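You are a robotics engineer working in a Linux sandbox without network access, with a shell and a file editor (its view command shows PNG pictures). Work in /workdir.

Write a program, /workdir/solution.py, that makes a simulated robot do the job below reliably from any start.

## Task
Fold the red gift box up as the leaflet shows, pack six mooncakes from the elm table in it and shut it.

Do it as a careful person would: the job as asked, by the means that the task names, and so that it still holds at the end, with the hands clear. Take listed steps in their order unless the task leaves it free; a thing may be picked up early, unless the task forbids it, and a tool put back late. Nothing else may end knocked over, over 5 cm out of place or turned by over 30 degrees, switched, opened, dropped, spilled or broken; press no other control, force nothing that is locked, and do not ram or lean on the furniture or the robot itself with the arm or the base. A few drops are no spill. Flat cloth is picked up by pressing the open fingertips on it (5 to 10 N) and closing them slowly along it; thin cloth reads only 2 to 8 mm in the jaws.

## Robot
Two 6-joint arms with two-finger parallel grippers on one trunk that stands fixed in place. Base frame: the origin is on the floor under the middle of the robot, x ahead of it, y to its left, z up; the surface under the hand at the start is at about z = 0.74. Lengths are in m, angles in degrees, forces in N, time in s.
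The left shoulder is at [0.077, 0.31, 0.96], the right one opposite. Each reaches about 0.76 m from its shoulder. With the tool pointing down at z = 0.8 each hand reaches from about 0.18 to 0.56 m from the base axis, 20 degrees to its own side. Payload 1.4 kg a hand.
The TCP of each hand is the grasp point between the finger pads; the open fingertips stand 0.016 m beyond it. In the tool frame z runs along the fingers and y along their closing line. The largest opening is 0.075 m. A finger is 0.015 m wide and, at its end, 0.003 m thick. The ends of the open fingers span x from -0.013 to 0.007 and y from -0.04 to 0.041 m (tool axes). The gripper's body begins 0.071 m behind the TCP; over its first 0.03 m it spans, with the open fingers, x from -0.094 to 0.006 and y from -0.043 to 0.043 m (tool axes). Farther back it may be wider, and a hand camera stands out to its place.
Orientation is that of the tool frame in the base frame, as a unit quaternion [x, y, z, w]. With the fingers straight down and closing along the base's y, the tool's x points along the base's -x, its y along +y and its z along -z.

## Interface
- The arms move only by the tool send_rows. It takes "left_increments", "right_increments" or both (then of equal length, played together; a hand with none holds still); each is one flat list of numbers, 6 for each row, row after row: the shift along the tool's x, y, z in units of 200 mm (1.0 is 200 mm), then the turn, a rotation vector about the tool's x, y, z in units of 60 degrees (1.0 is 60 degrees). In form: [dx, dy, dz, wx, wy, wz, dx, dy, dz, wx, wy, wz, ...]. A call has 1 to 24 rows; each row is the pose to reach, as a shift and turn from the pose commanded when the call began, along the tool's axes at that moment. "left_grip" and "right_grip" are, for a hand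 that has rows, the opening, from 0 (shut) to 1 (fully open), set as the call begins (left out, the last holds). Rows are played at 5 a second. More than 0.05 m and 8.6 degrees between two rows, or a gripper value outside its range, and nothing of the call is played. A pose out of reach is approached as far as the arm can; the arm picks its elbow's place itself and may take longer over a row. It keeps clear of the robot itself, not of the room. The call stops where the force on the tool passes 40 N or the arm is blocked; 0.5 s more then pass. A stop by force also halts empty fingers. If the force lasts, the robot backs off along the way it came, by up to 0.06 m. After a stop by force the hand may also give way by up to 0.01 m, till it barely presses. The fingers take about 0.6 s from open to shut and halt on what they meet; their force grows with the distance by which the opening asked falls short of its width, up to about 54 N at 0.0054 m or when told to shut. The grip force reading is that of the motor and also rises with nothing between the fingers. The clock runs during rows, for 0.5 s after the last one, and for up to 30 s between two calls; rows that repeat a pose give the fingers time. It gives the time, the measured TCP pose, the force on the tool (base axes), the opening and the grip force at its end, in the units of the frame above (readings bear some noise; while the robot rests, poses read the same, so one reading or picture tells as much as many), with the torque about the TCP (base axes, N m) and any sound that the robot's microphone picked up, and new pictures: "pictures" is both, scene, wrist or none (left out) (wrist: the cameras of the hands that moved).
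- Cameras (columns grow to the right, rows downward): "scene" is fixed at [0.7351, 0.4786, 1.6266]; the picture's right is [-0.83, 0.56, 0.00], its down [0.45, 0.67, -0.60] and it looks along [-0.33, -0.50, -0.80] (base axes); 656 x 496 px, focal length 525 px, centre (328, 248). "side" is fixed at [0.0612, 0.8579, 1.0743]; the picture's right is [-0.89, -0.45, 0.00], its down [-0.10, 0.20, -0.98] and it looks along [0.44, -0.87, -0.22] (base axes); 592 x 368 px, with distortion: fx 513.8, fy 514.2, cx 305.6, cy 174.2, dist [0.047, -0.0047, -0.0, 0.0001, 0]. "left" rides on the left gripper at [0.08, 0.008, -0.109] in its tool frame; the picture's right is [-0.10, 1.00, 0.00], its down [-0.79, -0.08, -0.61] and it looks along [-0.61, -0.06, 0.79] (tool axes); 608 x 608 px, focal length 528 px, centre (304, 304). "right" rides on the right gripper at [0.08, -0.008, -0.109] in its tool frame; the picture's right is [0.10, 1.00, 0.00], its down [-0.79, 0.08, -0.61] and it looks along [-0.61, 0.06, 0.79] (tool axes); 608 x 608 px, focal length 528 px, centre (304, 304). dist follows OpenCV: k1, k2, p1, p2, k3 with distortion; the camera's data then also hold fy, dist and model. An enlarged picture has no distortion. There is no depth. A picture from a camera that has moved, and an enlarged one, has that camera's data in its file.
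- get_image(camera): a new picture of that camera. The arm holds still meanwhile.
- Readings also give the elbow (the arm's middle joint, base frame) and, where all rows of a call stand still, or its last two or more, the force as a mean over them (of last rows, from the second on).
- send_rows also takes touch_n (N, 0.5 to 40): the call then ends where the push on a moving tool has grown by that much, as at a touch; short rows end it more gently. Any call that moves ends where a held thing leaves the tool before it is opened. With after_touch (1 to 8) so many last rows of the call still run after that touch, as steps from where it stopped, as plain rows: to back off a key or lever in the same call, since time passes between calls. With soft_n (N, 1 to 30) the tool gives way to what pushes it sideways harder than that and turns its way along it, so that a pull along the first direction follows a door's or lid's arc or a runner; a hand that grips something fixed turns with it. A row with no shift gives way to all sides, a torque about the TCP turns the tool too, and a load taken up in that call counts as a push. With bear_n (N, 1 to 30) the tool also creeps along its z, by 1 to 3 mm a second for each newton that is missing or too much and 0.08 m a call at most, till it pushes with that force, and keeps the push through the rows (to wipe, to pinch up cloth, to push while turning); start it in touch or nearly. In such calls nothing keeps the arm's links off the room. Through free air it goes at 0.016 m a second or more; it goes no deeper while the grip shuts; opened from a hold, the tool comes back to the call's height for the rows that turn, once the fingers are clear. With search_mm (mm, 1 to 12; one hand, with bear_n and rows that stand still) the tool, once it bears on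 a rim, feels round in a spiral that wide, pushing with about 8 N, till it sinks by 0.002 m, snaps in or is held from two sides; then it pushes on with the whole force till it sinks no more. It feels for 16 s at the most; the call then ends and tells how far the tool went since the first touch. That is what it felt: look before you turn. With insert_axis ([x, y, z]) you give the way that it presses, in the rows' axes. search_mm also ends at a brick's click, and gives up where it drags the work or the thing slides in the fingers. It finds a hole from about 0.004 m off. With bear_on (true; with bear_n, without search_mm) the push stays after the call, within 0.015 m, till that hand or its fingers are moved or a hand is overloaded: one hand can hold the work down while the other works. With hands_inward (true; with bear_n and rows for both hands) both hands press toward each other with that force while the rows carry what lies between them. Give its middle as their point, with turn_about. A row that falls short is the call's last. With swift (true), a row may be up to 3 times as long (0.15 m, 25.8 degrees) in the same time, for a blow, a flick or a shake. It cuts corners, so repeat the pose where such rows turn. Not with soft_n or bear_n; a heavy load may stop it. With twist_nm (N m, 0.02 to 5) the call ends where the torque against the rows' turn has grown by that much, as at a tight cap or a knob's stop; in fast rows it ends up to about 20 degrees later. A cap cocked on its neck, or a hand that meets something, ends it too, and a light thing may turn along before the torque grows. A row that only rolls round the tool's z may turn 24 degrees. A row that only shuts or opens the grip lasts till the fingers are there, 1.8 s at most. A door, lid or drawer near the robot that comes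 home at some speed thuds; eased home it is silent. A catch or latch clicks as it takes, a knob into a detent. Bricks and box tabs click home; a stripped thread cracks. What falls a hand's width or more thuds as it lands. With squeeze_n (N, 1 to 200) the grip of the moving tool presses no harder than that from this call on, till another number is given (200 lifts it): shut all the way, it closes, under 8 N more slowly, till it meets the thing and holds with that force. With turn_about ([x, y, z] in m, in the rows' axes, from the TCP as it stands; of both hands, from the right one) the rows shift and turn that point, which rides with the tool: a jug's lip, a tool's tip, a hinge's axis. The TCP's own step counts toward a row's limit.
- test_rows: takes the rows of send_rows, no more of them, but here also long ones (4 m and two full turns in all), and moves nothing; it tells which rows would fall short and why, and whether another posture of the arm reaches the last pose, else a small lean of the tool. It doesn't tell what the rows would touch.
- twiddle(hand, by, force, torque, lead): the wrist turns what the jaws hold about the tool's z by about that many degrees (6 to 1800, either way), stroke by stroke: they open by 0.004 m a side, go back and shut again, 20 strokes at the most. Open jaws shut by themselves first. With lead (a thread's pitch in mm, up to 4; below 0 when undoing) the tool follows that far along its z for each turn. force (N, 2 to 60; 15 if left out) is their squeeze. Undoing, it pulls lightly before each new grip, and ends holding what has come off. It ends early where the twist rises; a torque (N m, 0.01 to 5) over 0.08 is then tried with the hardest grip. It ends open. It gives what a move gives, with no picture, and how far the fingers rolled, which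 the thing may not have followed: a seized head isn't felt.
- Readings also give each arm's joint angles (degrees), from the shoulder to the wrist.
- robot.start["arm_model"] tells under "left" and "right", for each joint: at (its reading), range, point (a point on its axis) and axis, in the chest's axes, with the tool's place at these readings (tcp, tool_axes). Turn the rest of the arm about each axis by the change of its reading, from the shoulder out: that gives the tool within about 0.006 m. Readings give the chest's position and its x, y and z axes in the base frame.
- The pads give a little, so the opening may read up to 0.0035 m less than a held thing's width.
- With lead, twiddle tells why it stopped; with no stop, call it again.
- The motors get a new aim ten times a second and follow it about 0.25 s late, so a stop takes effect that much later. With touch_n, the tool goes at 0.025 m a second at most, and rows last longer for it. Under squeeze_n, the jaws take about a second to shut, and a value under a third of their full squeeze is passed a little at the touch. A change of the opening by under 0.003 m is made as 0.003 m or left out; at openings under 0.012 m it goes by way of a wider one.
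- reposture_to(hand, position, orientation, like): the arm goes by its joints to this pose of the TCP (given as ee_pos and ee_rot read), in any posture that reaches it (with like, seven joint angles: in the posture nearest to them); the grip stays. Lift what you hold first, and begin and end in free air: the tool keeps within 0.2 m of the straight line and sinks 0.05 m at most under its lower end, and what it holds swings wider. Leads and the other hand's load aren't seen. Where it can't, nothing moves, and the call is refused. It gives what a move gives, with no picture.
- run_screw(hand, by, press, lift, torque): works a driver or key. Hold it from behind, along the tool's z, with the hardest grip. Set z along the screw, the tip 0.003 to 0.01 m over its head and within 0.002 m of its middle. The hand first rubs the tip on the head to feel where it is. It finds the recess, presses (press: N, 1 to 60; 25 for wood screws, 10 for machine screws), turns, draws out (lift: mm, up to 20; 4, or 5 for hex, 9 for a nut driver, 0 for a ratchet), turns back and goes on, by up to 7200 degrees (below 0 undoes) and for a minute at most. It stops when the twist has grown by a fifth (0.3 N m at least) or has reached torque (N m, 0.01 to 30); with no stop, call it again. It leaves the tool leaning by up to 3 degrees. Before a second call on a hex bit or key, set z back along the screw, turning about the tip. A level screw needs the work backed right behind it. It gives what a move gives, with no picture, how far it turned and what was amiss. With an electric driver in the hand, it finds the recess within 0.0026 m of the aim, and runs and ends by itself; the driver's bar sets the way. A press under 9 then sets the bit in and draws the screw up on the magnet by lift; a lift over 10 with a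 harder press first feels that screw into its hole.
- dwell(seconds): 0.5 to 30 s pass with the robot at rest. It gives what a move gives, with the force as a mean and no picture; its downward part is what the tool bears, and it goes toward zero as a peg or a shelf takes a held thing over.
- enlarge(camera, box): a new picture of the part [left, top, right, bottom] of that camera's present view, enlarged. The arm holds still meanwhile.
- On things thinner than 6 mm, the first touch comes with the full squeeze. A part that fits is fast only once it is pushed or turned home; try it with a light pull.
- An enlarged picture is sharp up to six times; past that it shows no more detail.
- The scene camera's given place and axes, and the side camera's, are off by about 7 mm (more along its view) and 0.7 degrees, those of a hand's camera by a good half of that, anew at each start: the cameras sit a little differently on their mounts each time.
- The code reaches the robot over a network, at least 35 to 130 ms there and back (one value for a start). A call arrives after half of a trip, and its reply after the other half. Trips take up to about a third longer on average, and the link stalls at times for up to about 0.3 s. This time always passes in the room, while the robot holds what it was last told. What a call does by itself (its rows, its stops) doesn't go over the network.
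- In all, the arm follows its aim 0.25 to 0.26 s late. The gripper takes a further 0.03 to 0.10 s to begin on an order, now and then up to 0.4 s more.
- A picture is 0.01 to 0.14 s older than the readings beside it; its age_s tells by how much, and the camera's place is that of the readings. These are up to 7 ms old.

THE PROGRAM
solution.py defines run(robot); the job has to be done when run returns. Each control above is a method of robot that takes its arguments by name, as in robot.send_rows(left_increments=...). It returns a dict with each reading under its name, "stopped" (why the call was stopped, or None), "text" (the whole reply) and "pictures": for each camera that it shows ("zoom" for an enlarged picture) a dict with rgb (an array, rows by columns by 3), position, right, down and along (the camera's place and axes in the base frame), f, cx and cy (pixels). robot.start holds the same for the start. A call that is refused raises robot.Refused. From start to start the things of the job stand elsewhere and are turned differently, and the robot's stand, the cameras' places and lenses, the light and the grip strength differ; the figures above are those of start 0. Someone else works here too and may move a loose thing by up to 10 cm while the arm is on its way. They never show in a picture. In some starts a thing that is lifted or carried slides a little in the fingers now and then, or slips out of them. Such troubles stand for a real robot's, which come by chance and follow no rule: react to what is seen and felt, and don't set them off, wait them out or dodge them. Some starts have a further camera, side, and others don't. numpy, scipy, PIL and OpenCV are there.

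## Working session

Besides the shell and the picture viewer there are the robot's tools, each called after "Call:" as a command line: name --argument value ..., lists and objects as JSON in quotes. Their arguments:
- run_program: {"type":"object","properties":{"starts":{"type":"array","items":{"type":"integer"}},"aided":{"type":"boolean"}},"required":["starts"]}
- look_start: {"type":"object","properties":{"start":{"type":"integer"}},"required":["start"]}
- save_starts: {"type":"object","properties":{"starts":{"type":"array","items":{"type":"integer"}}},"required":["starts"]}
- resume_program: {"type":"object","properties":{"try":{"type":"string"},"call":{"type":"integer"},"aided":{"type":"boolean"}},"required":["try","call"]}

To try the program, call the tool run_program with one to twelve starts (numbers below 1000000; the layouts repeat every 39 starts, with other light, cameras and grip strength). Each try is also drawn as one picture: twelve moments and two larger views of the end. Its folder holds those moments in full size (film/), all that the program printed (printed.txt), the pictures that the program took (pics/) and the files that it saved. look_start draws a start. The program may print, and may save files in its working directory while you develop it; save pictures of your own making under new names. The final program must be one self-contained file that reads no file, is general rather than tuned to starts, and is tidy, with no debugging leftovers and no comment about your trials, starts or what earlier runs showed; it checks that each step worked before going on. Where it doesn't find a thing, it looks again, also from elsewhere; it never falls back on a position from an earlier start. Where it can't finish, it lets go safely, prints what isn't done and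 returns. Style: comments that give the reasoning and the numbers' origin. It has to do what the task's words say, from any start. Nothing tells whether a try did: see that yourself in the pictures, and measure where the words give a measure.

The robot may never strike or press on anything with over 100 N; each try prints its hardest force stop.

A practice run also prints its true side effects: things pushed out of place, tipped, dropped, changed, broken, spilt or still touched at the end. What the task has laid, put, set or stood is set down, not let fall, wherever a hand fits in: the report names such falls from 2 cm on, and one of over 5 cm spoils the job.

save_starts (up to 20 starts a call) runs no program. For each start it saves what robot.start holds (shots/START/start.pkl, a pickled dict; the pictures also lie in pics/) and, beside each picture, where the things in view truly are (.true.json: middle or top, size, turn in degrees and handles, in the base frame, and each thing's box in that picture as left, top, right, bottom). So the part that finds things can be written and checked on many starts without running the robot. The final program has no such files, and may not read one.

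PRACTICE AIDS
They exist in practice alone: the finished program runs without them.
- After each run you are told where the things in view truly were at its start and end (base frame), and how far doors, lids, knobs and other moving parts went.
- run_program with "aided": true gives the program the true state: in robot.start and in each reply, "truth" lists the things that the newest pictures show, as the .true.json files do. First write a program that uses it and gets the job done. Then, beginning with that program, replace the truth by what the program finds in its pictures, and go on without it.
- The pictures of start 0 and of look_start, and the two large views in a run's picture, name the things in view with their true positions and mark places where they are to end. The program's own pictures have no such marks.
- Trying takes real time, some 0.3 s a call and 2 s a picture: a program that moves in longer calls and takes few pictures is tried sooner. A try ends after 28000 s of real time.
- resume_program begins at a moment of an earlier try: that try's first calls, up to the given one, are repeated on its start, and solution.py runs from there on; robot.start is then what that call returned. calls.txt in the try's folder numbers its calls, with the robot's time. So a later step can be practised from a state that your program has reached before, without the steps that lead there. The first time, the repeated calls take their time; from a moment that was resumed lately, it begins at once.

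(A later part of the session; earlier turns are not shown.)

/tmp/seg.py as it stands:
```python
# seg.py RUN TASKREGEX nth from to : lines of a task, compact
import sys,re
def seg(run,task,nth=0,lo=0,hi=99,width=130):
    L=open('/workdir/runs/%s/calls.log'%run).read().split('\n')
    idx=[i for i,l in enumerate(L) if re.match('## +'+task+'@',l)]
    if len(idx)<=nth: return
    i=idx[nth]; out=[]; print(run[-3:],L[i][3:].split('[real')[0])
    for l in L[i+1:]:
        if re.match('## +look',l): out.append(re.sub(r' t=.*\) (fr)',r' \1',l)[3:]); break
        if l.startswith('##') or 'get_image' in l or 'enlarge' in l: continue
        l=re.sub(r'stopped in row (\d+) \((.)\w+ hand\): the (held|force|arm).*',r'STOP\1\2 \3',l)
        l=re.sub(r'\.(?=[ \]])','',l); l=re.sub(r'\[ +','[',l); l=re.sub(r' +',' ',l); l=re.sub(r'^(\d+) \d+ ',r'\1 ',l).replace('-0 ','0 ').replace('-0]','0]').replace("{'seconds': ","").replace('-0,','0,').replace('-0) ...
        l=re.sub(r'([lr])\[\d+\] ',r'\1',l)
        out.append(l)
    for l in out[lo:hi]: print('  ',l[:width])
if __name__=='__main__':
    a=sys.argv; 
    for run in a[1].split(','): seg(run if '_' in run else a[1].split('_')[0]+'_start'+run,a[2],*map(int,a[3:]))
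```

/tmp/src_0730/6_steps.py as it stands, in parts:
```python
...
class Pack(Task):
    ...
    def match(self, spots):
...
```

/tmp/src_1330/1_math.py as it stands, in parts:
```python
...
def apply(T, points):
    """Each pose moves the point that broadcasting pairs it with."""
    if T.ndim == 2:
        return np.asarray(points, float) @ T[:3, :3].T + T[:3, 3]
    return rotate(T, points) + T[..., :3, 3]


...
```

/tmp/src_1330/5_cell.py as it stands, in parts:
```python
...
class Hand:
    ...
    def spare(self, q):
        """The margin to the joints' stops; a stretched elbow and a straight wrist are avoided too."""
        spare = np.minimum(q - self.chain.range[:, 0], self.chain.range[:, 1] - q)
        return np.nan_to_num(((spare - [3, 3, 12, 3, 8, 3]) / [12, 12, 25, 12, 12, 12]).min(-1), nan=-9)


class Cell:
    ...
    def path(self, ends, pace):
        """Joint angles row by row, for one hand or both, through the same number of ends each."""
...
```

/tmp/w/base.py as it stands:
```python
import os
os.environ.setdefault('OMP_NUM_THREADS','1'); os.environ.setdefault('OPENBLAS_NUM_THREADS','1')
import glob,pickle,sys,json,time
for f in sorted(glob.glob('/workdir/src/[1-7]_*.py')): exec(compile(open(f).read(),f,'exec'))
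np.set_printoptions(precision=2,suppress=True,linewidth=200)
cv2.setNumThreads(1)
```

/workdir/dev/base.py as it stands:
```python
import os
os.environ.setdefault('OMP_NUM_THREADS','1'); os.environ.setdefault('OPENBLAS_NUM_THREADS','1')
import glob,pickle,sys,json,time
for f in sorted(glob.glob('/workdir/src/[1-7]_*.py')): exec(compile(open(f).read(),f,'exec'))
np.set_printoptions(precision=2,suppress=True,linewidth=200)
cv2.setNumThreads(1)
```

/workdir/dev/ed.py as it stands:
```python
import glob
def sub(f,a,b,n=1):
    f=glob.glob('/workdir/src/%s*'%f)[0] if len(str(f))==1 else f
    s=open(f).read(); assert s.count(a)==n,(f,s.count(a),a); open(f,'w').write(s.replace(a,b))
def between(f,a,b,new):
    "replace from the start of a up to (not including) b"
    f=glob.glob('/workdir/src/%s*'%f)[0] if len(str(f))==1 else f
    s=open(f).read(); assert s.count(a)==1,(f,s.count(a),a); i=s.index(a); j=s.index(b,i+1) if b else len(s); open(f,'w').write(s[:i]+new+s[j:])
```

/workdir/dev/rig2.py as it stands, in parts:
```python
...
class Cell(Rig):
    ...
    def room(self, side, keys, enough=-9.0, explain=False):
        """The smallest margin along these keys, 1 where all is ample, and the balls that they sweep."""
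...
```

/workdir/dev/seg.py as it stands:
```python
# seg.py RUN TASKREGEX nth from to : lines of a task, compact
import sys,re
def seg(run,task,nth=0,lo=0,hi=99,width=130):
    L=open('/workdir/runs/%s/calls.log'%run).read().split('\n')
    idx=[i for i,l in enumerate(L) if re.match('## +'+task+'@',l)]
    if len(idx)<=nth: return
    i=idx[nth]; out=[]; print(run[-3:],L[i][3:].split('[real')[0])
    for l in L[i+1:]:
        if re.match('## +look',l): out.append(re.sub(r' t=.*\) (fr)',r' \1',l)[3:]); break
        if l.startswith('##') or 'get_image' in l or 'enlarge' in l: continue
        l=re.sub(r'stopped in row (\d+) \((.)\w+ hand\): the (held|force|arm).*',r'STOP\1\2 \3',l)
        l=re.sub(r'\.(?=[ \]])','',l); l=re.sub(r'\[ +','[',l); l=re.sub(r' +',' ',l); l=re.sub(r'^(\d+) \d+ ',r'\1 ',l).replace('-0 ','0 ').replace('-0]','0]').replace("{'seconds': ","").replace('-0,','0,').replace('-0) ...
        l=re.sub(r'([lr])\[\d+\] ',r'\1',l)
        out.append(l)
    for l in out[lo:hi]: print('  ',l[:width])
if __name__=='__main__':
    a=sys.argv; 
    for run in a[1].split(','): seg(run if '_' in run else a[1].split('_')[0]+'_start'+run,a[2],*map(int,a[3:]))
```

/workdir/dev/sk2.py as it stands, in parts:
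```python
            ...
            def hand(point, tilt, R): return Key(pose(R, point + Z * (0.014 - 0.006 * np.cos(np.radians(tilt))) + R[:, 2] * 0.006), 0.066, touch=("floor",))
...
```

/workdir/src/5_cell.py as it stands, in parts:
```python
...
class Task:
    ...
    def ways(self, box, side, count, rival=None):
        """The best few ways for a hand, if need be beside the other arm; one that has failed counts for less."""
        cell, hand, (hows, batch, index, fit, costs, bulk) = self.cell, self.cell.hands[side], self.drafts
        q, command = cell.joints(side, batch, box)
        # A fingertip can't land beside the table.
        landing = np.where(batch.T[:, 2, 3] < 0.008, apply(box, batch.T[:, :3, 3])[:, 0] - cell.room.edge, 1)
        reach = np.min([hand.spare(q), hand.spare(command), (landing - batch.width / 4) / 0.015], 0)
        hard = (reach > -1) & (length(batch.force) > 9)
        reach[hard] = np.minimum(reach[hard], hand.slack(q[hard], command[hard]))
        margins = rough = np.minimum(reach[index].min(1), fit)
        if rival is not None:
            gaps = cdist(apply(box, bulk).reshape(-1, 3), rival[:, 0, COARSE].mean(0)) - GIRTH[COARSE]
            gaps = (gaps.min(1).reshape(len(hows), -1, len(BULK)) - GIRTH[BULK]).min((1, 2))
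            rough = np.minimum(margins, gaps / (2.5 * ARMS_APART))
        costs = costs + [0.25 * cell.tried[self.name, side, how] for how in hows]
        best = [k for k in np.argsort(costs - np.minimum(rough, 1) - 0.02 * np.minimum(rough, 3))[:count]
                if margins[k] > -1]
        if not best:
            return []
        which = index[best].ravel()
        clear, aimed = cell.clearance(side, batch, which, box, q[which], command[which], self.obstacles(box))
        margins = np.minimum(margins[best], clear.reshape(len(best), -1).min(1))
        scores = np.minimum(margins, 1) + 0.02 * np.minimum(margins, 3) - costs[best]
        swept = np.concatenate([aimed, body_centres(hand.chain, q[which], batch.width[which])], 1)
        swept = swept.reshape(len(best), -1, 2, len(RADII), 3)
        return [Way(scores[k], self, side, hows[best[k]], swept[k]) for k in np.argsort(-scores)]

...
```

```bash
cd /workdir; sed -n '/^class Drag/,/^class Put/p' src/6_steps.py; cat src/7_main.py; cat dev/mock.py | head -60
```

```text
class Drag(Task):
    """The flat blank slides under the fingertips of both hands, though by less than half of their way."""

    sides = ("left",)
    PRESS, FOLLOWS, STRIDES = 7, 0.45, (2, 1.4, 0.8)

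    def __init__(self, cell, goal, places=(-0.095, -0.05)):
        super().__init__(cell)
        self.goal, self.motion = goal, inverse(cell.belief.box) @ goal
        self.grid = [places, (0, 0.05), (5, 20, 35), range(90, 271, 45), (0, 180)]
        self.helper = Drag(cell, goal, (0.2, 0.16)) if places[0] < 0 else None

    def keys(self, y, x, *lean):
        key = pressing([x, y, CARD], *lean, 0.03, self.PRESS, touch=("floor",) + FRONT + LID)
        way = apply(self.motion, key.T[:3, 3]) - key.T[:3, 3]
        pull = key.force + 0.4 * self.PRESS * way / max(length(way), 0.02)  # the table's friction
        end = moved(key, self.motion, 1)
        return [key.slack(0.05 * Z), key] + [moved(key, self.motion, u, force=pull) for u in (0.2, 0.6, 1)] + [end.slack(0.05 * Z)]

    def cost(self, y, x, tilt, azimuth, roll):
        return tilt / 200

    def do(self, way, aid):
        cell, keys = self.cell, {way.side: self.keys(*way.how), aid.side: self.helper.keys(*aid.how)}
        cell.travel({side: keys[side][0] for side in keys})
        cell.glance(way.side)
        cell.both({side: [k[1].slack(0.005 * Z), k[1].slack(-0.004 * Z), k[1]] for side, k in keys.items()})
        cell.both({side: k[2:5] for side, k in keys.items()}, (0.015, 6, 6), hold=1)
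        cell.both({side: [k[4].slack(), k[5]] for side, k in keys.items()}, STEADY)
        cell.belief.box = blend(cell.belief.box, self.goal, self.FOLLOWS)
        cell.belief.loosen(0.03)


class Carry(Task):
    """Once a wall stands, one hand slides the box by it."""

    FOLLOWS, STRIDES = 1, (1, 0.55)

    def __init__(self, cell, goal):
        super().__init__(cell)
        self.goal, self.motion = goal, inverse(cell.belief.box) @ goal
        walls = [("side", s) for s in (NEAR, FAR) if self.folds["side", s] > 15]
        self.grid = [["front"] if cell.belief.locked else walls, (0, -0.04, 0.04), SLANTS, FLIPS]

    def keys(self, wall, along, slant, flip):
        if wall == "front":
            above, down = Clamp(self.cell).keys(slant, flip, along)
            key = down
        else:
            bite = Bite(wall, along, slant, flip)
            down, key = astride(bite, self.folds), bite.held({wall: 90}, SIDE_HOLD)
            above = down.slack((0.065 - down.T[2, 3]) * Z)
        end = moved(key, self.motion, 1)
        return ([above, down] + [moved(key.but(0.002 * Z), self.motion, u) for u in (0, 0.33, 0.67, 1)]
                + [end, end.but(back=0.05, width=0.026)])

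    def cost(self, wall, along, slant, flip):
        return abs(slant) / 300 + 2 * abs(along) + 0.3 * (self.folds[wall] < 45)

    def do(self, way, aid):
        cell, side, keys, (wall, *how) = self.cell, way.side, self.approach(way, aid), way.how
        if wall == "front":
            cell.do(side, keys[1], hold=1)
            cell.pinch(side, keys[1], Clamp.THICKNESS)
        else:
            take_side(cell, side, Bite(wall, *how))
            cell.belief.expect({wall: max(self.folds[wall], 48)})
        cell.do(side, *keys[2:7], pace=(0.012, 4, 8), hold=2)
        cell.let_go(side, keys[6])
        cell.belief.box = self.goal
        cell.belief.loosen(0.01)


GOOD, AMPLE = 0.45, 0.65  # a plan that scores less is a reason for a move; one that scores more can't gain by it
PLACES = grid(np.arange(0.36, 0.52, 0.03), np.arange(-0.06, 0.13, 0.03), range(140, 213, 8))


def in_the_way(cell, goal):
    """The cakes that the box would touch as it slides to a pose.

    None where it would touch the leaflet or the wall, or where its middle would leave the table.
    """
    room, box = cell.room, cell.belief.box
    outline = apply(fold(np.degrees(cell.belief["folds"]))[RIM_PANEL[::3]], RIM_AT[::3])
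    poses = blend(box, goal, np.linspace(0, 1, 9))
    points = spread(poses, outline)

    def tight(gaps):
        return gaps[-1] <= min(0.012, gaps[0] + 0.002) or gaps.min() <= min(0.008, gaps[0] - 0.002)

    if tight(np.min([cdist(points[:, ::3].reshape(-1, 3), room.leaflet).reshape(9, -1).min(1) - 0.003,
                     points[..., 1].min(1) - room.end - 0.01,
                     points[..., 0].mean(1) - room.edge - 0.025, poses[:, 0, 3] - room.edge - 0.045], 0)):
        return None
    return [cake for cake in room.loose if tight(from_cakes(points, cake[None]).min(1))]


def better_place(cell, task, now):
    """A move of the box after which a task scores clearly better than now, as a task with its plan; else None.

    Where cakes bar the only good way, the task is to put one of them aside.
    """
    box, best, to_beat, tests, options = cell.belief.box, None, -1, 0, []
    here = np.array([*box[:2, 3], yaw_of(box) % 360])
    costs = (length((PLACES - task.place) / [0.4, 0.5, 200]) + length((PLACES - here) / [2, 2, 800])
             + 3 * np.maximum(cell.room.edge + 0.105 - PLACES[:, 0], 0))  # the floor had better not overhang
    for place, cost in zip(PLACES, costs):
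        goal = on_table(*place)
        cakes = in_the_way(cell, goal) if length((place - here) / [0.02, 0.02, 6]) >= 1 else None
        if cakes is not None and (not cakes or now < 0.2):
            options.append((cost + 0.3 * len(cakes), goal, cakes))
    mover = Drag if max(cell.belief.folds["side", s] for s in (NEAR, FAR)) < 15 else Carry
    for cost, goal, cakes in sorted(options, key=lambda option: option[0]):
        if AMPLE - cost <= to_beat or tests >= 90:
            break
        tests += 1
        with cell.room.without(cakes):
            score = min(task.plan(goal, 16)[0], AMPLE)
        for stride in mover.STRIDES if score > max(now + 0.12, to_beat + cost) else ():
            with cell.room.without(cakes):
                move = mover(cell, blend(box, goal, stride))
                plan = move.plan(box, 20)
            if cakes and plan[0] > 0.2:
                move = MoveCake(cell, cakes[:1], resting_places(cell, cakes[0], goal))
                plan = move.plan(box)
            if plan[0] > 0.2:
                worth = score - cost - (1 - stride * mover.FOLLOWS) / 3
                if worth > to_beat:
                    best, to_beat = (move, plan), worth
                break
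            tests += 3
    return best


# ------------------------------------------------------------------------------------------------
# The cakes. Held with the same tilt at both ends of its way, a cake is set down level.

CAKE_SQUEEZE = 4  # cakes keep a dent from 7 N on
TILTS = (-20, -10, 0, 8, 18, 30, 40, 46, 50)
# For a cake at the end of the arm's reach the fingertips stop short of its middle, and they stay higher
# to keep the camera off the table. That will do to draw it nearer, but not to pack it.
FAR_TILTS = (52, 53)
GRASPS = np.array([(-20, -2.5, 17), (46, 5, 17), (50, 3, 14), (52, -2, 12), (53, -7, 11)])  # tilt, mm beyond, mm down


class Put(Task):


# ------------------------------------------------------------------------------------------------
# The job.

GOES = 7  # at any one step


def next_task(cell):
    """The first of the leaflet's steps that the creases show to be undone; None when the box is shut."""
    folds, goes = cell.belief.folds, cell.goes

    def short(name, wanted, enough):
        """After two goes at a crease, a smaller angle has to do."""
        return folds[name] < (wanted if goes[name] < 2 else enough)

    opening = 180 - folds["back"] - folds["lid"]
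    if not cell.belief.locked:
        if min(folds["side", s] for s in (NEAR, FAR)) < 12:
            return RaiseSides(cell)
        for s in (NEAR, FAR):
            # Laying a side over would crush an ear that is in already.
            if short(("side", s), 84, 78) and max(folds[ear, s] for ear in EARS) < 20:
                return FoldSide(cell, s)
        creased = folds["rim"] + folds["inner"] > 35
        for (ear, wanted, enough), s in itertools.product((("back ear", 81, 72), ("front ear", 72, 55)), (NEAR, FAR)):
            hidden = ear == "front ear" and goes["RollFront"]
            if short((ear, s), enough if creased else wanted, enough) and not hidden:
                return FoldEar(cell, (ear, s))
        if not creased:
            return CreaseRim(cell)
        for s in (NEAR, FAR):
            if folds["side", s] < 82.5 and goes["upright", s] <= goes["RollFront"]:
                return FoldSide(cell, s, ears_in=True)
        return RollFront(cell)
    if opening < 15 and len(cell.room.packed) >= len(SPOTS):
        return PressLid(cell) if opening > 4 or not goes["PressLid"] else None
    if goes["ShutLid"]:
        # With the lid standing over the box, no hand can get round the wings or the flap.
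        return ShutLid(cell)
    if opening > 150 and not cell.room.packed and folds["flap"] < 30:
        return LiftLid(cell)
    for name in (("wing", FAR), ("wing", NEAR)):
        # Once the flap is in, it bars the hand's way to the wings.
        if short(name, 84, 72) and folds["flap"] < 40:
            return FoldWing(cell, name)
    if short("flap", 56, 45):
        return FoldFlap(cell)
    return Pack(cell) if len(cell.room.packed) < len(SPOTS) else ShutLid(cell)


def advance(cell, task):
    """Do a task, or move the box if the task has too little room where the box stands."""
    goes, (score, way, aid) = cell.goes, task.plan(cell.belief.box)
    if score < GOOD - 0.1 * goes["moves", task.name] and goes["moves", task.name] < 5:
        move = task.detour(score) if isinstance(task, Pack) else better_place(cell, task, score)
        if move:
            goes["moves", task.name] += 1
            task, (score, way, aid) = move
    goes[task.name] += 1
    if score < -0.8:
        raise Trouble("no way is free")
    try:
        task.do(way, aid)
    except Trouble:
        cell.tried.update((its.task.name, its.side, its.how) for its in (way, aid) if its)
        raise


def run(robot):
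    cell = Cell(robot)
    try:
        cell.calibrate()
        for _ in range(90):
            # A cake that isn't known could be swept off the table by the box.
            if cell.room.missing and (cell.goes["search"] < 4 or not cell.room.loose):
                with contextlib.suppress(Trouble):
                    cell.seek_cakes()
            task = next_task(cell)
            if task is None:
                return
            if cell.goes[task.name] >= GOES:
                raise Trouble(f"{task.name} doesn't work out")
            went_well = True
            try:
                advance(cell, task)
            except Trouble as trouble:
                print(f"{task.name}: {trouble}")
                went_well = False
                cell.back_off()
            if cell.clicks >= 2:
                cell.belief.lock()
            cell.look(went_well)
        raise Trouble("it takes too many steps")
    except Trouble as trouble:
        cell.back_off()
        print(f"Not done: {trouble}.")
# kinematic dry run: python3 dev/mock.py 3 5 7 [-v]
exec(open('/workdir/dev/base.py').read())
VERB='-v' in sys.argv
class Fake:
    class Refused(Exception): pass
    def __init__(s,n):
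        s.start=pickle.load(open(f'/workdir/shots/{n}/start.pkl','rb'))
        s.T={k:pose(Rotation.from_quat(s.start[k+'_ee_rot']).as_matrix(),s.start[k+'_ee_pos']) for k in SIDES}
        s.w={k:.075 for k in SIDES}; s.t=0; s.calls=0; s.pics=0
        s.things=[t for f in glob.glob(f'/workdir/shots/{n}/pics/*.true.json') for t in json.load(open(f))['things']]
    def reply(s):
        r={'stopped':None,'time':s.t}
        for k in SIDES:
            r[k+'_ee_pos']=s.T[k][:3,3].tolist(); r[k+'_ee_rot']=Rotation.from_matrix(s.T[k][:3,:3]).as_quat().tolist(); r[k+'_width']=s.w[k]; r[k+'_grasp_force']=5.0; r[k+'_joint angles']=s.start[k+'_joint angles']
        s.calls+=1
        if s.calls>3000: raise SystemExit('too many calls')
        return r
    def send_rows(s,**a):
        ns=set()
        for k in SIDES:
            if k+'_grip' in a:
                assert k+'_increments' in a, 'grip without rows'
                assert 0<=a[k+'_grip']<=1
                s.w[k]=a[k+'_grip']*.075
            if k+'_increments' in a:
                R=np.reshape(a[k+'_increments'],(-1,6)); ns.add(len(R)); assert 1<=len(R)<=24 and np.isfinite(R).all()
                Ts=pose(Rotation.from_rotvec(R[:,3:]*np.radians(60)).as_matrix(),R[:,:3]*.2)
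                st=inverse(np.concatenate([[np.eye(4)],Ts[:-1]]))@Ts
                d,an=length(st[:,:3,3]).max(),np.degrees(length(rotvec(st))).max()
                if d>.05 or an>8.6: print('   !!! ROW LIMIT',d,an)
                s.T[k]=s.T[k]@Ts[-1]
        assert len(ns)==1
        s.t+=ns.pop()*.2+.6
        return s.reply()
    def dwell(s,seconds): s.t+=seconds; return s.reply()
def m_cal(c):
    r=c.robot; b=next(t for t in r.things if t['name']=='red gift box')
    c.belief.box=on_table(*b['centre'][:2],b['yaw'])
    views=[c.belief.admit(View(r.start['pictures'][n],c.hands,n)) for n in ('scene',*SIDES)]
    c.room.survey(c.belief,views)
    for t in r.things:
        if t['name']=='mooncake':
            p=np.array([*t['centre'][:2],TABLE+CAKE_HEIGHT])
            if all(length(p-o)>.02 for o in c.room.loose): c.room.loose.append(p)
    print('box',b['centre'][:2],b['yaw']%360,'edge %.2f end %.2f'%(c.room.edge,c.room.end),'leaflet x %.2f'%c.room.leaflet[:,0].min(),len(c.room.loose),'cakes')
    m_look(c)
def m_look(c,*a,**k):
    lookouts = {side: c.lookouts(side) for side in sorted(SIDES, key=lambda side: -c.tip(side)[2, 3])}
    c.travel({side: keys[0] for side, keys in lookouts.items()}); c.robot.pics+=3
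def m_glance(c,side,*a,**k): c.robot.pics+=1
Cell.calibrate,Cell.look,Cell.glance=m_cal,m_look,m_glance
Cell.check_grip=lambda *a,**k:None
Cell.picture=lambda c,n:None
_admit=Belief.admit
Belief.admit=lambda b,v: v and _admit(b,v)
Room.notice=lambda r,b,v:list(r.loose)
Belief.discover=lambda b,v:1
_lk=RollFront.lock
def lk(s,*a): _lk(s,*a); s.cell.clicks=2
RollFront.lock=lk
```

```bash
cd /workdir; python3 - <<'E'
import sys; sys.path.insert(0,'/workdir/dev')
from ed import *
sub(5,'''        # A fingertip can't land beside the table.
        landing = np.where(batch.T[:, 2, 3] < 0.008, apply(box, batch.T[:, :3, 3])[:, 0] - cell.room.edge, 1)
        reach = np.min([hand.spare(q), hand.spare(command), (landing - batch.width / 4) / 0.015], 0)
''','''        # A fingertip can't land beside the table, whose edge is known to a centimetre or so.
        landing = np.where(batch.T[:, 2, 3] < 0.008, apply(box @ batch.T, batch.at)[:, 0] - cell.room.edge, 1)
        reach = np.min([hand.spare(q), hand.spare(command), (landing - 0.012) / 0.02], 0)
''')
E
sed -n 60,100p dev/mock.py; ls shots | tr '\n' ' '; (python3 dev/mock.py 8 12 24 > /tmp/m1.txt 2>&1 &  python3 dev/mock.py 5 11 1 > /tmp/m2.txt 2>&1; wait); cut -c1-170 /tmp/m1.txt /tmp/m2.txt
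```

```text
RollFront.lock=lk
_both=Cell.both
def both(c,keys,*a,**k):
    _both(c,keys,*a,**k)
    for side in keys:
        q=c.joints(side,Batch(keys[side][-1:],c.belief.folds),c.belief.box)[0][0]
        c.robot.true=getattr(c.robot,'true',{}); c.robot.true[side]=(c.robot.T[side].copy(),q); c.hands[side].q=q
Cell.both=both
_upd=Hand.update
def cls(c):
    for s in c.__subclasses__(): yield s; yield from cls(s)
LOG=[]
def wrap(C):
    f=C.__dict__.get('do')
    if not f: return
    def do(s,way,aid):
        t=s.cell.robot.t
        w=way
        sc=min(w.score,aid.score if aid else 9)
        LOG.append((s.name,getattr(s,'planned',sc)))
        if VERB: print('  %-22s %5.2f'%(s.name,getattr(s,'planned',sc)),w.side,w.how,'%.2f'%w.score,aid and (aid.how,round(aid.score,2)),'t=%.0f cpu=%.1f'%(t,time.process_time()-C0), ('-> %s %.0f'%(s.goal[:2,3],yaw_of(s.goal)%360)) if hasattr(s,'goal') else (way.task.cake[:2].round(2),apply(s.cell.belief.box,aid.task.top)[:2].round(2),'high %.3f'%max(k.T[2,3] for k in s.course(way,aid)[2])) if isinstance(s,MoveCake) else '')
        return f(s,way,aid)
    C.do=do
for C in list(cls(Task)): wrap(C)
def wrapplan(C):
    f=C.__dict__['plan']
    def plan(s,box,*a,**k):
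        r=f(s,box,*a,**k)
        if np.allclose(box,s.cell.belief.box): s.planned=r[0]
        return r
    C.plan=plan
for C in [Task]+list(cls(Task)):
    if 'plan' in C.__dict__: wrapplan(C)
def short(n): return n if isinstance(n,str) else ''.join(w[0] for w in n[0].split())+'NF'[n[1]<0]
if __name__=='__main__':
  for n in [int(a) for a in sys.argv[1:] if a[0]!='-']:
    print('==',n,end=' '); C0=time.process_time(); LOG.clear()
    r=Fake(n); run(r)
    print('  ',' '.join('%s:%.1f'%(short(a).replace('cake ','c'),b) if b<.45 else short(a).replace('cake ','c') for a,b in LOG))
    print('   sim %.0f s, %d calls, %d pics, cpu %.0f'%(r.t,r.calls,r.pics,time.process_time()-C0),flush=True)
0 1 10 11 12 13 14 15 16 17 18 19 2 20 21 22 23 24 25 26 27 28 29 3 30 31 32 33 34 35 36 37 38 39 4 5 6 7 8 9 == 8 box [0.482, 0.062] 169.0 edge 0.31 end -0.46 leaflet x 0.70 6 cakes
   RaiseSides Carry sN sF Carry beN Carry beF feN feF CreaseRim Carry RollFront LiftLid Carry wF:0.4 Carry wN Carry flap c1 c2 c3 c4 MoveCake:0.3 c5 MoveCake c6 ShutLid P
   sim 858 s, 357 calls, 133 pics, cpu 38
== 12 box [0.515, 0.106] 152.0 edge 0.35 end -0.43 leaflet x 0.77 6 cakes
   Drag RaiseSides sN sF Carry beN Carry beF:0.4 Carry feN Carry feF CreaseRim Carry RollFront Carry LiftLid Carry wF:0.4 Carry wN flap c1 c2 c3 c4 c5 MoveCake c6 Carry S
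   sim 889 s, 366 calls, 142 pics, cpu 34
== 24 box [0.481, -0.014] 181.0 edge 0.30 end -0.53 leaflet x 0.71 6 cakes
   Drag RaiseSides Carry sN sF Carry beN beF feN feF CreaseRim RollFront LiftLid Carry wF Carry wN Carry flap c1 c2 c3 c4 c5 MoveCake c6 ShutLid PressLid
   sim 838 s, 338 calls, 126 pics, cpu 35
== 5 box [0.489, 0.034] 177.0 edge 0.31 end -0.46 leaflet x 0.74 6 cakes
   Drag RaiseSides Carry sN sF Carry beN Carry beF feN feF CreaseRim RollFront Carry LiftLid Carry wF Carry wN Carry flap c1 c2 c3 c4 c5 c6 ShutLid PressLid
   sim 837 s, 341 calls, 131 pics, cpu 30
== 11 box [0.477, 0.005] 157.0 edge 0.30 end -0.52 leaflet x 0.70 6 cakes
   RaiseSides sN sF Carry beN beF feN feF CreaseRim RollFront LiftLid Carry wF:0.4 Carry wN Carry flap c1 c2 c3 c4 c5 MoveCake c6 ShutLid PressLid
   sim 806 s, 325 calls, 118 pics, cpu 27
== 1 box [0.494, 0.066] 203.0 edge 0.31 end -0.43 leaflet x 0.78 6 cakes
   RaiseSides Carry sN sF beN MoveCake Carry beF feN feF CreaseRim RollFront LiftLid Carry wF:0.4 Carry wN Carry flap c1 c2 c3 c4 c5 MoveCake c6 ShutLid PressLid
   sim 823 s, 340 calls, 125 pics, cpu 27
```

```bash
cd /workdir; for s in 125 134; do grep -n -B8 -A1 "arm was blocked" runs/107_start$s/calls.log | grep -v "get_image" | cut -c1-330 | head -24; done; grep -n -B12 -A1 "TROUBLE.*out of reach" runs/107_start127/calls.log | grep -v get_image | cut -c1-220
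```

```text
347-286 572 l[3] [ -2. -60.   5.] w27.7 F[-3. -4.  4.] B(-6,1,-2) feN90  
348-287 574 l[4] [ -2. -61.   5.] w27.7 F[-0. -1.  1.] B(-6,1,-2)   
349-288 576 l[2] [ -2. -62.   5.] w25.1 F[-2. -2.  1.] B(-7,2,-2) in59  
350-289 577 l[3] [ -2. -63.   5.] w24.8 F[-0. -2.  1.] B(-7,2,-2) fr89  
351-290 578 l[2] [ -2. -64.   5.] w20.8 F[-2. -1. -0.] B(-7,2,-2) in77 ri86  
352-291 580 l[3] [ -3. -66.   5.] w20.8 F[-1.  0.  0.] B(-7,2,-2)   
353-292 582 l[2] [ -4. -71.   6.] w12.9 F[ 0. -1.  0.] B(-6,1,-1) in98 ri81 stopped in row 2 (left hand): the held thing left the tool; the commanded pose is now the measured one click, click
354-##    call 292 stopped in row 2 (left hand): the held thing left the tool; the commanded pose is now the measured one  click, click
355:293 583 l[3] [  1. -70.   5.] w12.9 F[ 0. -0.  1.] r[3] [-4. 55. 10.] w60.1 F[ 0. -1. -1.] B(-7,2,-1)  stopped in row 3 (right hand): the arm was blocked (hand on something outside); the commanded pose is now the measured one 
356:##    call 293 stopped in row 3 (right hand): the arm was blocked (hand on something outside); the commanded pose is now the   
357:##   TROUBLE@293 stopped in row 3 (right hand): the arm was blocked (hand on something outside); the commanded pose is now the measured one in ['do:1960', 'do:1234', 'both:1231']
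358-294 585 r[3] [-2. 60.  7.] w68.0 F[-0. -1.  1.] B(-7,2,-1)   
281-233 466 l[2] [  0. -58.  43.] w42.6 F[ 1. -6.  3.] B(-0,-4,-1) ri69 feF94  
282-234 468 l[6] [ -0. -55.  37.] w42.3 F[-1. -5.  4.] B(-0,-4,-1) ri85 in5  
283-235 468 l[2] [ -0. -57.  36.] w37.9 F[ 0. -4.  4.] B(-0,-4,-1) ri88  
284-236 470 l[6] [ -0. -55.  32.] w37.7 F[ 0. -6.  7.] B(-0,-4,-1) ri97 in10 feN97  
285-237 471 l[2] [ -0. -55.  31.] w35.8 F[ 0. -5.  6.] B(-0,-4,-1) in12  
286-238 473 l[4] [ -0. -56.  28.] w34.3 F[ 1. -5.  9.] B(-0,-4,-1) in21 feN95  
287-239 475 l[3] [ -4. -61.  25.] w31.5 F[ 0. -1.  1.] B(-4,-7,-1) in32 feN93 stopped in row 3 (left hand): the held thing left the tool; the commanded pose is now the measured one 
288-##    call 239 stopped in row 3 (left hand): the held thing left the tool; the commanded pose is now the measured one  
289:240 476 l[3] [ -7. -62.  25.] w31.6 F[-1. -1. -0.] r[3] [-2. 53.  9.] w59.5 F[-0. -0. -0.] B(-7,-8,-1) feF91 stopped in row 3 (right hand): the arm was blocked; the commanded pose is now the measured one 
290:##    call 240 stopped in row 3 (right hand): the arm was blocked; the commanded pose is now the measured one  
291:##   TROUBLE@240 stopped in row 3 (right hand): the arm was blocked; the commanded pose is now the measured one in ['do:1960', 'do:1234', 'both:1231']
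292-241 478 l[3] [ -7. -59.  26.] w39.8 F[ 0. -0.  1.] B(-7,-7,-1) in26 fr87 feN89 feF89  
173-##   look@144 t=295 v3 0.9s B(0.419,0.029,179) ba3 li-2 sN85 sF88 feN-8 feF-13 beN88 beF-13 | err(1,4,-0.3)   cakes 6+0
174-## beF@144 0.59 right (147, 12, 1, 0) (-0.135, 30, 60, 180)  [real 336 cpu 22]
175-145 300 l[18] [   0. -133.   75.] w59.8 F[ 2. -1.  1.] r[18] [-104.  112.   72.] w28.2 F[1. 1. 0.] B(-1,-4,0)   
176-146 305 dwell {'seconds': 3.5} sF87 feN-8 feF-13 beF-13
178-## glance ('left',) err(2,4,-0.0)   (np.float64(66.85714895791418), np.float64(68.95142629009587))
179-148 308 l[15] [  -2. -137.    4.] w59.8 F[-1.  0. 16.] B(-2,-3,0)   
181-## glance ('right',) err(2,2,-0.0)   (np.float64(34.86223437069941), np.float64(38.49042271313767))
182-150 310 r[4] [-107.  103.   25.] w28.2 F[1. 0. 1.] B(-2,-2,0)   
183-151 312 r[4] [-104.  103.   24.] w2.0 F[ 1. -0.  0.] B(-2,-2,0)   
184:##   TROUBLE@151 a pose is out of reach in ['do:1846', 'do:1234', 'both:1229']
185-152 313 r[3] [-105.  104.   24.] w24.1 F[ 1.  0. -1.] B(-2,-2,0)   
--
192-##   look@158 t=320 v3 0.9s B(0.419,0.029,179) ba3 li-2 sN85 sF88 feN-8 feF-13 beN88 beF-12 | err(1,4,-1.1)   cakes 6+0
193-## beF@158 0.47 right (147, 12, 1, 18) (-0.135, 15, 30, 180)  [real 359 cpu 23]
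194-159 325 l[15] [   0. -136.   74.] w59.8 F[ 2.  0. -1.] r[15] [-103.  116.   78.] w38.1 F[ 0. -0.  0.] B(-1,-4,1)   
195-160 329 dwell {'seconds': 3.5} sF88 feN-8 feF-13 beF-12
197-## glance ('left',) err(2,4,-0.9)   (np.float64(40.380500714844985), np.float64(42.51341486471965))
198-162 333 l[13] [  -3. -137.    2.] w59.8 F[ 3. -1. 15.] B(-2,-4,1)   
200-## glance ('right',) err(2,4,-0.3)   (np.float64(42.58871870098943), np.float64(43.45594177779604))
201-164 334 r[4] [-107.  104.   23.] w38.1 F[1. 0. 1.] B(-2,-4,0)   
202-165 336 r[7] [-95. 103.  24.] w2.0 F[-2.  0.  0.] B(-4,-3,0) beF6  
203:##   TROUBLE@165 a pose is out of reach in ['do:1846', 'do:1234', 'both:1229']
204-166 338 r[3] [-96. 103.  24.] w24.1 F[ 1. -0.  0.] B(-4,-3,0) beF2  
```

```bash
cd /workdir; grep "@" runs/107_start133/out.txt | cut -c1-170 | sed -n '/CreaseRim/,/LiftLid/p'; python3 dev/seg.py 107_start133 RollFront 0 3 70 110
```

```text
CreaseRim@174 0.73 left (12, 0, 30, -1) (0.046, 30, 270, 0)  [real 424 cpu 21]
  look@205 t=426 v3 1.7s B(0.396,0.005,174) fr19 ri67 sN83 sF87 feN87 feF87 beN86 beF85 | err(-0,2,-0.4)   cakes 6+0
RollFront@205 0.52 left (20, -1) (0.058, 42, 270, 0)  [real 499 cpu 24]
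  TROUBLE@284 the tabs haven't clicked in ['do:1981']
  look@292 t=577 v3 1.6s B(0.402,0.005,172) fr52 ri59 in62 sN88 sF87 feN87 feF87 beN84 beF85 | err(-1,2,0.2) ri+39 in-47 fr+8 VISION FAIL cakes 6+0
Carry@292 1.05 left (('side', 1), 0, 0, 1)  -> (0.39,0.03,172) [real 706 cpu 28]
  look@303 t=594 v3 1.6s B(0.392,0.030,172) fr52 ri59 in61 sN88 sF87 feN87 feF87 beN84 beF85 | err(-0,1,0.2) ri+37 in-49 fr+11 VISION FAIL cakes 6+0
RollFront@303 0.53 left (20, -1) (0.058, 42, 270, 0)  [real 726 cpu 30]
  TROUBLE@379 the tabs haven't clicked in ['do:1981']
  look@387 t=744 v3 1.5s B(0.391,0.030,172) fr52 ri60 in59 sN87 sF88 feN87 feF87 beN84 beF85 | err(1,1,-0.4) ri+38 in-50 fr+11 VISION FAIL cakes 6+0
RollFront@387 0.39 left (20, -1) (0.058, 42, 270, 0)  [real 961 cpu 32]
  TROUBLE@467 the tabs haven't clicked in ['do:1981']
  look@475 t=901 v3 1.6s B(0.391,0.031,171) fr53 ri60 in63 sN90 sF88 feN87 feF87 beN84 beF85 | err(2,0,0.1) ri+38 in-47 fr+9 VISION FAIL cakes 6+0
Carry@475 1.04 left (('side', 1), 0, 0, 1)  -> (0.39,0.03,188) [real 1202 cpu 37]
  look@486 t=920 v3 1.5s B(0.390,0.032,188) fr52 ri60 in61 sN88 sF88 feN87 feF87 beN84 beF85 | err(2,1,0.0) ri+47 in-46 VISION FAIL cakes 6+0
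RollFront@486 0.48 left (0, -1) (0.058, 30, 270, 180)  [real 1224 cpu 39]
  look@542 t=1017 v3 0.8s B(0.389,0.031,188) fr89 ri81 in98 sN88 sF88 feN90 feF90 beN84 beF85 | err(2,1,-0.3)   cakes 6+0
LiftLid@542 0.72 right (14, 0.04, -30, 1) (0.02, 30, 60, 0)  [real 1361 cpu 40]
133 RollFront@205 0.52 left (20, -1) (0.058, 42, 270, 0)  
   211 l[2 -62 46] w45.1 F[1 -8 0] B(-1,-2,0) ri65 fr91 feN100 feF94 
   212 l[2 -58 43] w44.9 F[1 -7 3] B(-1,-2,0) ri69 
   213 l[2 -59 42] w42.4 F[1 -7 2] B(-1,-2,0) ri70 in4 
   214 l[2 -56 38] w42.1 F[0 -7 4] B(-1,-2,0) ri83 in6 
   215 l[2 -57 36] w37.8 F[0 -8 5] B(-1,-2,0) ri87 
   216 l[2 -55 33] w37.7 F[2 -7 4] B(-1,-2,0) ri95 in10 feN98 
   217 l[2 -56 32] w35.6 F[-1 -7 6] B(-1,-1,0) ri98 
   218 l[2 -56 30] w34.9 F[1 -7 10] B(-1,-1,0) in16 feN96 
   219 l[3 -57 29] w32.1 F[1 -5 14] B(-1,-1,0) in20 
   220 l[3 -58 25] w31.4 F[0 -4 11] B(-1,-1,0) in28 feN94 
   221 l[3 -58 18] w31.4 F[-1 -3 8] B(-1,-1,0) in38 
   222 l[-1 -62 19] w28.1 F[0 -1 1] B(-4,-2,0) in44 feN93 feF92 STOP3l held
   223 l[-4 -62 19] w28.1 F[0 -1 0] r[-2 54 10] w60.1 F[0 0 0] B(-6,-3,0) STOP3l held
   224 l[-6 -63 19] w28.1 F[0 0 0] r[-4 57 9] w60.1 F[-1 0 0] B(-9,-4,0) feN91 feF90 STOP3l held
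   225 l[-9 -63 19] w28.1 F[-1 0 -1] r[-4 57 10] w60.1 F[-1 0 -1] B(-12,-4,-1) STOP3l held
   226 l[-11 -63 19] w28.1 F[0 0 -1] r[-4 58 9] w60.1 F[0 -1 0] B(-14,-4,-1) STOP3l held
   227 l[-14 -63 19] w28.0 F[0 -1 -1] r[-5 59 9] w60.1 F[0 0 1] B(-16,-3,-1) STOP3l held
   228 l[-17 -63 20] w28.0 F[-1 0 0] r[-7 60 10] w60.1 F[0 0 0] B(-18,-4,-2) STOP3l held
   229 l[-18 -62 20] w28.0 F[0 -1 0] r[-7 60 9] w60.1 F[0 0 0] B(-19,-3,-2) STOP3l held
   230 l[-19 -62 20] w28.0 F[-1 0 -1] r[-7 61 9] w60.1 F[0 0 0] B(-20,-2,-3) STOP3l held
   231 l[-21 -61 20] w28.0 F[0 0 0] r[-8 61 10] w60.1 F[-1 0 0] B(-22,-1,-3) STOP3l held
   232 l[-21 -60 20] w27.9 F[0 -1 0] r[-9 62 9] w60.1 F[0 0 -1] B(-22,0,-3) STOP2l held
   233 l[-16 -58 19] w28.0 F[-4 -3 4] r[-3 68 4] w59.8 F[-2 1 19] B(-20,0,-3) beN85 
   234 l[-16 -58 16] w27.9 F[-2 -3 8] B(-20,0,-3) in48 
   235 l[-11 -59 6] w27.9 F[-2 -3 5] B(-20,0,-3) in54 
   236 l[-11 -59 6] w27.9 F[-3 0 4] B(-20,0,-3) 
   237 l[-11 -59 6] w25.8 F[-3 -3 3] B(-20,0,-3) in57 
   238 l[-14 -62 9] w24.4 F[0 0 0] B(-22,1,-3) in66 fr88 ri92 STOP3l held
   239 l[-10 -61 7] w24.2 F[-2 -1 1] r[-2 69 3] w59.6 F[-5 3 20] B(-20,0,-2) in64 ri94 
   240 l[-10 -63 9] w20.9 F[-2 -2 1] B(-20,0,-2) in77 ri86 
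   241 l[-10 -64 8] w20.9 F[-2 0 0] B(-20,0,-2) 
   242 l[-10 -66 10] w14.1 F[-1 -2 0] B(-19,0,-2 t1) in100 ri72 
   243 l[-10 -67 10] w14.1 F[-1 -1 0] B(-19,0,-2 t1) 
   244 l[-9 -67 10] w13.6 F[-1 -1 1] B(-19,0,-2 t1) 
   245 l[0 -68 8] w14.3 F[-1 0 0] B(-19,0,-2) 
   246 l[-1 -67 21] w14.1 F[1 0 -1] B(-20,1,-2 t5) ba3 beN87 STOP4l held
   247 l[0 -68 23] w14.1 F[-2 0 -3] r[-4 67 5] w59.6 F[-1 2 17] B(-18,0,-2 t6) ba6 
   248 l[0 -68 24] w13.9 F[0 0 1] B(-18,0,-2 t6) 
   249 l[2 -69 18] w13.7 F[-2 1 1] B(-18,0,-1 t4) ba4 
   250 l[8 -71 9] w13.9 F[-2 3 1] B(-14,-2,0) in101 ba0 
   251 l[6 -70 9] w13.9 F[0 1 0] B(-14,-2,0) 
   252 l[9 -70 9] w14.3 F[-1 0 0] B(-14,-2,0) sN90 
   253 l[9 -70 8] w14.3 F[2 0 3] B(-14,-2,0) 
   254 l[9 -72 9] w8.8 F[0 0 2] B(-14,-2,0) fr90 in110 ri70 sN88 
   255 l[5 -71 8] w13.9 F[1 0 1] B(-14,-2,0) in108 
   256 l[3 -70 24] w13.9 F[1 0 -1] B(-14,-2,0) 
   257 l[3 -72 24] w8.7 F[2 -1 0] B(-14,-2,0) in110 
   258 l[3 -71 25] w14.1 F[0 0 0] B(-14,-2,0) ri76 in93 
   259 l[3 -71 25] w14.1 F[1 -1 -1] B(-14,-2,0) 
   260 l[3 -71 25] w12.7 F[0 0 0] B(-14,-2,0) ri72 in98 
   261 l[3 -71 24] w12.9 F[-1 0 4] B(-13,-2,0) 
   262 l[4 -71 23] w12.7 F[-1 1 10] B(-13,-2,0) 
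   263 l[6 -72 20] w13.2 F[1 0 13] B(-13,-2,0) 
   264 l[8 -71 14] w13.9 F[-2 0 14] B(-13,-2,0) 
   265 l[4 -69 15] w13.9 F[-1 -1 0] B(-13,-2,0) 
   266 l[5 -69 16] w15.3 F[1 -1 0] B(-13,-2,0) in93 ri76 
   267 l[5 -69 15] w15.3 F[0 -1 6] B(-13,-2,0) 
   268 l[5 -72 15] w8.5 F[0 0 4] B(-13,-2,0) in111 ri69 
   269 l[5 -70 15] w14.8 F[0 0 1] B(-13,-2,0) in95 ri75 
   270 l[5 -69 22] w14.4 F[1 1 -3] B(-13,-2,0 t2) ba2 
   271 l[5 -69 22] w14.4 F[0 0 -3] B(-13,-2,0 t2) 
   272 l[5 -70 18] w14.6 F[0 1 -1] B(-13,-2,0 t1) 
   273 l[7 -70 15] w14.7 F[-1 0 5] B(-13,-2,0) ba0 
   274 l[9 -71 14] w14.7 F[-1 -1 11] B(-13,-2,0) 
   275 l[10 -72 11] w14.8 F[-3 2 13] B(-13,-2,0) 
   276 l[6 -71 13] w14.8 F[1 -1 2] B(-13,-2,0) 
   277 l[6 -70 13] w14.7 F[0 -1 0] B(-13,-2,0) 
```

```bash
cd /workdir; python3 - <<'E'
import re,glob,collections
C=collections.Counter(); 
for f in sorted(glob.glob('runs/10[037]_start*/calls.log')):
    task='';run=0;out=[]
    for l in open(f):
        m=re.match(r'## ([A-Za-z0-9]+)@\d+ ',l)
        if m: task=m[1]
        if l.startswith('##'): continue
        if 'held thing left' in l: run+=1; 
        else:
            if run: out.append('%s:%d%s'%(task[:9],run,'B' if 'blocked' in l else '')); C[task]+=1
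            run=0
    print(f[5:17],' '.join(out))
print(C)
E
```

```text
100_start63/ RollFront:1 RollFront:1 RollFront:1 ShutLid:1
100_start64/ sF:1 RollFront:1 RollFront:1
100_start65/ RollFront:1 RollFront:1 RollFront:1 RollFront:1 RollFront:1 RollFront:1 RollFront:1
100_start67/ RollFront:1 RollFront:1 ShutLid:1
100_start68/ RollFront:1 RollFront:1 RollFront:1 ShutLid:1
100_start70/ RollFront:1 RollFront:1
100_start72/ RollFront:1 RollFront:1 ShutLid:1
100_start76/ RollFront:1 ShutLid:1
100_start77/ RollFront:1
100_start92/ RollFront:1 RollFront:1 c3:1
103_start117 sF:1 RollFront:1 RollFront:1 RollFront:1 ShutLid:1 ShutLid:1 ShutLid:1 ShutLid:1 ShutLid:1 ShutLid:1 ShutLid:1
103_start118 RollFront:1 RollFront:1 ShutLid:1
103_start119 RollFront:1 RollFront:1 RollFront:1
103_start120 RollFront:1 RollFront:1 RollFront:1
103_start121 RollFront:1 ShutLid:1
103_start122 RollFront:3 ShutLid:1
103_start123 sF:1 RollFront:1 RollFront:1 RollFront:1 RollFront:1
103_start124 RollFront:1 RollFront:1 RollFront:1
103_start64/ sF:1 RollFront:1 RollFront:1 RollFront:1
103_start65/ RollFront:1 RollFront:1
107_start125 RollFront:1 RollFront:1 RollFront:1B
107_start126 RollFront:1 RollFront:1
107_start127 RollFront:1 RollFront:1 RollFront:1 RollFront:1 ShutLid:1
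107_start128 RollFront:1 RollFront:1 RollFront:1 ShutLid:1
107_start129 sF:2 RollFront:1 RollFront:1 RollFront:1 c6:1
107_start130 RollFront:1 RollFront:1 RollFront:1 RollFront:1 RollFront:1 RollFront:1 c6:1
107_start131 sF:1 RollFront:1 RollFront:1
107_start132 RollFront:1 RollFront:1 RollFront:1 ShutLid:1
107_start133 RollFront:11 RollFront:1 RollFront:1 RollFront:1 RollFront:1 RollFront:1 RollFront:1 RollFront:1 RollFront:1
107_start134 RollFront:1B RollFront:1 RollFront:1 ShutLid:1
Counter({'RollFront': 88, 'ShutLid': 19, 'sF': 6, 'c6': 2, 'c3': 1})
```

```bash
cd /workdir; cat dev/cp.py; sed -n '/^class Chain/,$p' src/1_math.py; ls runs/107_start127/rec | sed -n 18,34p | tr '\n' ' '
```

```text
exec(open('/workdir/dev/base.py').read())
def load(run,n):
    cp=pickle.load(open(glob.glob('/workdir/runs/%s*/cp/%s.pkl'%(run,n))[0],'rb')); start=cp['start']; c=Cell.__new__(Cell)
    chest=pose(np.transpose(start["chest axes"]),start["chest position"])
    c.hands={s:Hand(s,Chain(start["arm_model"][s],chest),start) for s in SIDES}
    for s in SIDES: vars(c.hands[s]).update(cp['hands'][s])
    c.belief,c.room=Belief(),Room(); vars(c.belief).update(cp['belief']); vars(c.room).update(cp['room']); vars(c).update(cp['rest']); c.scene=View(cp['scene'],c.hands,'scene')
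    return c
class Chain:
    """The six joints of an arm, from robot.start["arm_model"], whose third entry never moves."""

    USED = [0, 1, 3, 4, 5, 6]

    def __init__(self, model, chest):
        self.at, self.range, point, axis = (np.array(model[key])[self.USED]
                                            for key in ("at", "range", "point", "axis"))
        self.point, self.axis = p, a = apply(chest, point), unit(rotate(chest, axis))
        self.hinges = [hinge(*line) for line in zip(p, a)]
        self.tool = chest @ pose(Rotation.from_matrix(np.transpose(model["tool_axes"])).as_matrix(), model["tcp"])
        # The last two axes meet in the wrist point, which makes the inverse a closed form.
        self.wrist = p[5] + a[5] * np.dot(p[4] - p[5], a[5])
        self.wrist_in_tool = apply(inverse(self.tool), self.wrist)

    def forward(self, q):
        """The tool's pose, and a point on each joint's axis with its direction."""
        steps = [spin(A, q[..., j] - self.at[j]) for j, A in enumerate(self.hinges)]
        frames = np.stack(list(itertools.accumulate(steps, np.matmul)), -3)
        return frames[..., 5, :, :] @ self.tool, apply(frames, self.point), rotate(frames, self.axis)

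    def joints(self, T):
        """Joint angles (elbow up) for a tool pose; NaN beyond the arm's length."""
        p, a, n = self.point, self.axis, self.axis[1]
        pan = angle_about(self.wrist - p[0], apply(T, self.wrist_in_tool) - p[0], a[0])
        T = spin(self.hinges[0], -pan) @ T
        pitch = angle_about(self.wrist - p[3], T[..., :3, 2], n)
        reach = apply(T, self.wrist_in_tool) - turn(n, pitch) @ (self.wrist - p[3]) - p[1]
        upper, fore = p[2] - p[1], p[3] - p[2]
        lu, lf, d = (length(cross(v, n)) for v in (upper, fore, reach))
        bend = (d * d - lu * lu - lf * lf) / (2 * lu * lf)
        elbow = np.degrees(np.arccos(np.where(abs(bend) <= 1, bend, np.nan))) - angle_about(upper, fore, n)
        shoulder = angle_about(upper + turn(n, elbow) @ fore, reach, n)
        R = turn(n, -pitch) @ T[..., :3, :3]
        lean = angle_about(self.tool[:3, 2], R[..., 2], a[4])
        roll = angle_about(self.tool[:3, 0], rotate(turn(a[4], -lean), R[..., 0]), a[5])
        q = np.stack([pan, shoulder, elbow * np.sign(a[2] @ n),
                      (pitch - shoulder - elbow) * np.sign(a[3] @ n), lean, roll], -1)
        middle = self.range.mean(1)
        return (self.at + q - middle + 180) % 360 - 180 + middle

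    def weight_torques(self, q):
        """What each joint carries (N m), for link masses that are usual in so light an arm."""
        T, p, a = self.forward(q)
        centres = np.concatenate([(p[..., 1:4, :] + p[..., 2:5, :]) / 2,
                                  spread(T, np.array([self.wrist_in_tool, [-0.044, 0, -0.09]]))], -2)
        weights = -9.81 * np.outer([1.5, 1.0, 0.5, 0.4, 0.75], Z)
        moments = (cross(centres[..., None, :, :] - p[..., None, :], weights) * a[..., None, :]).sum(-1)
        return np.triu(moments, -1).sum(-1)
0130_glance.pkl 0132_glance.pkl 0144_look.pkl 0147_glance.pkl 0149_glance.pkl 0158_look.pkl 0161_glance.pkl 0163_glance.pkl 0173_look.pkl 0175_glance.pkl 0184_look.pkl 0187_glance.pkl 0189_glance.pkl 0201_look.pkl 0203_glance.pkl 0205_glance.pkl 0217_look.pkl 
```

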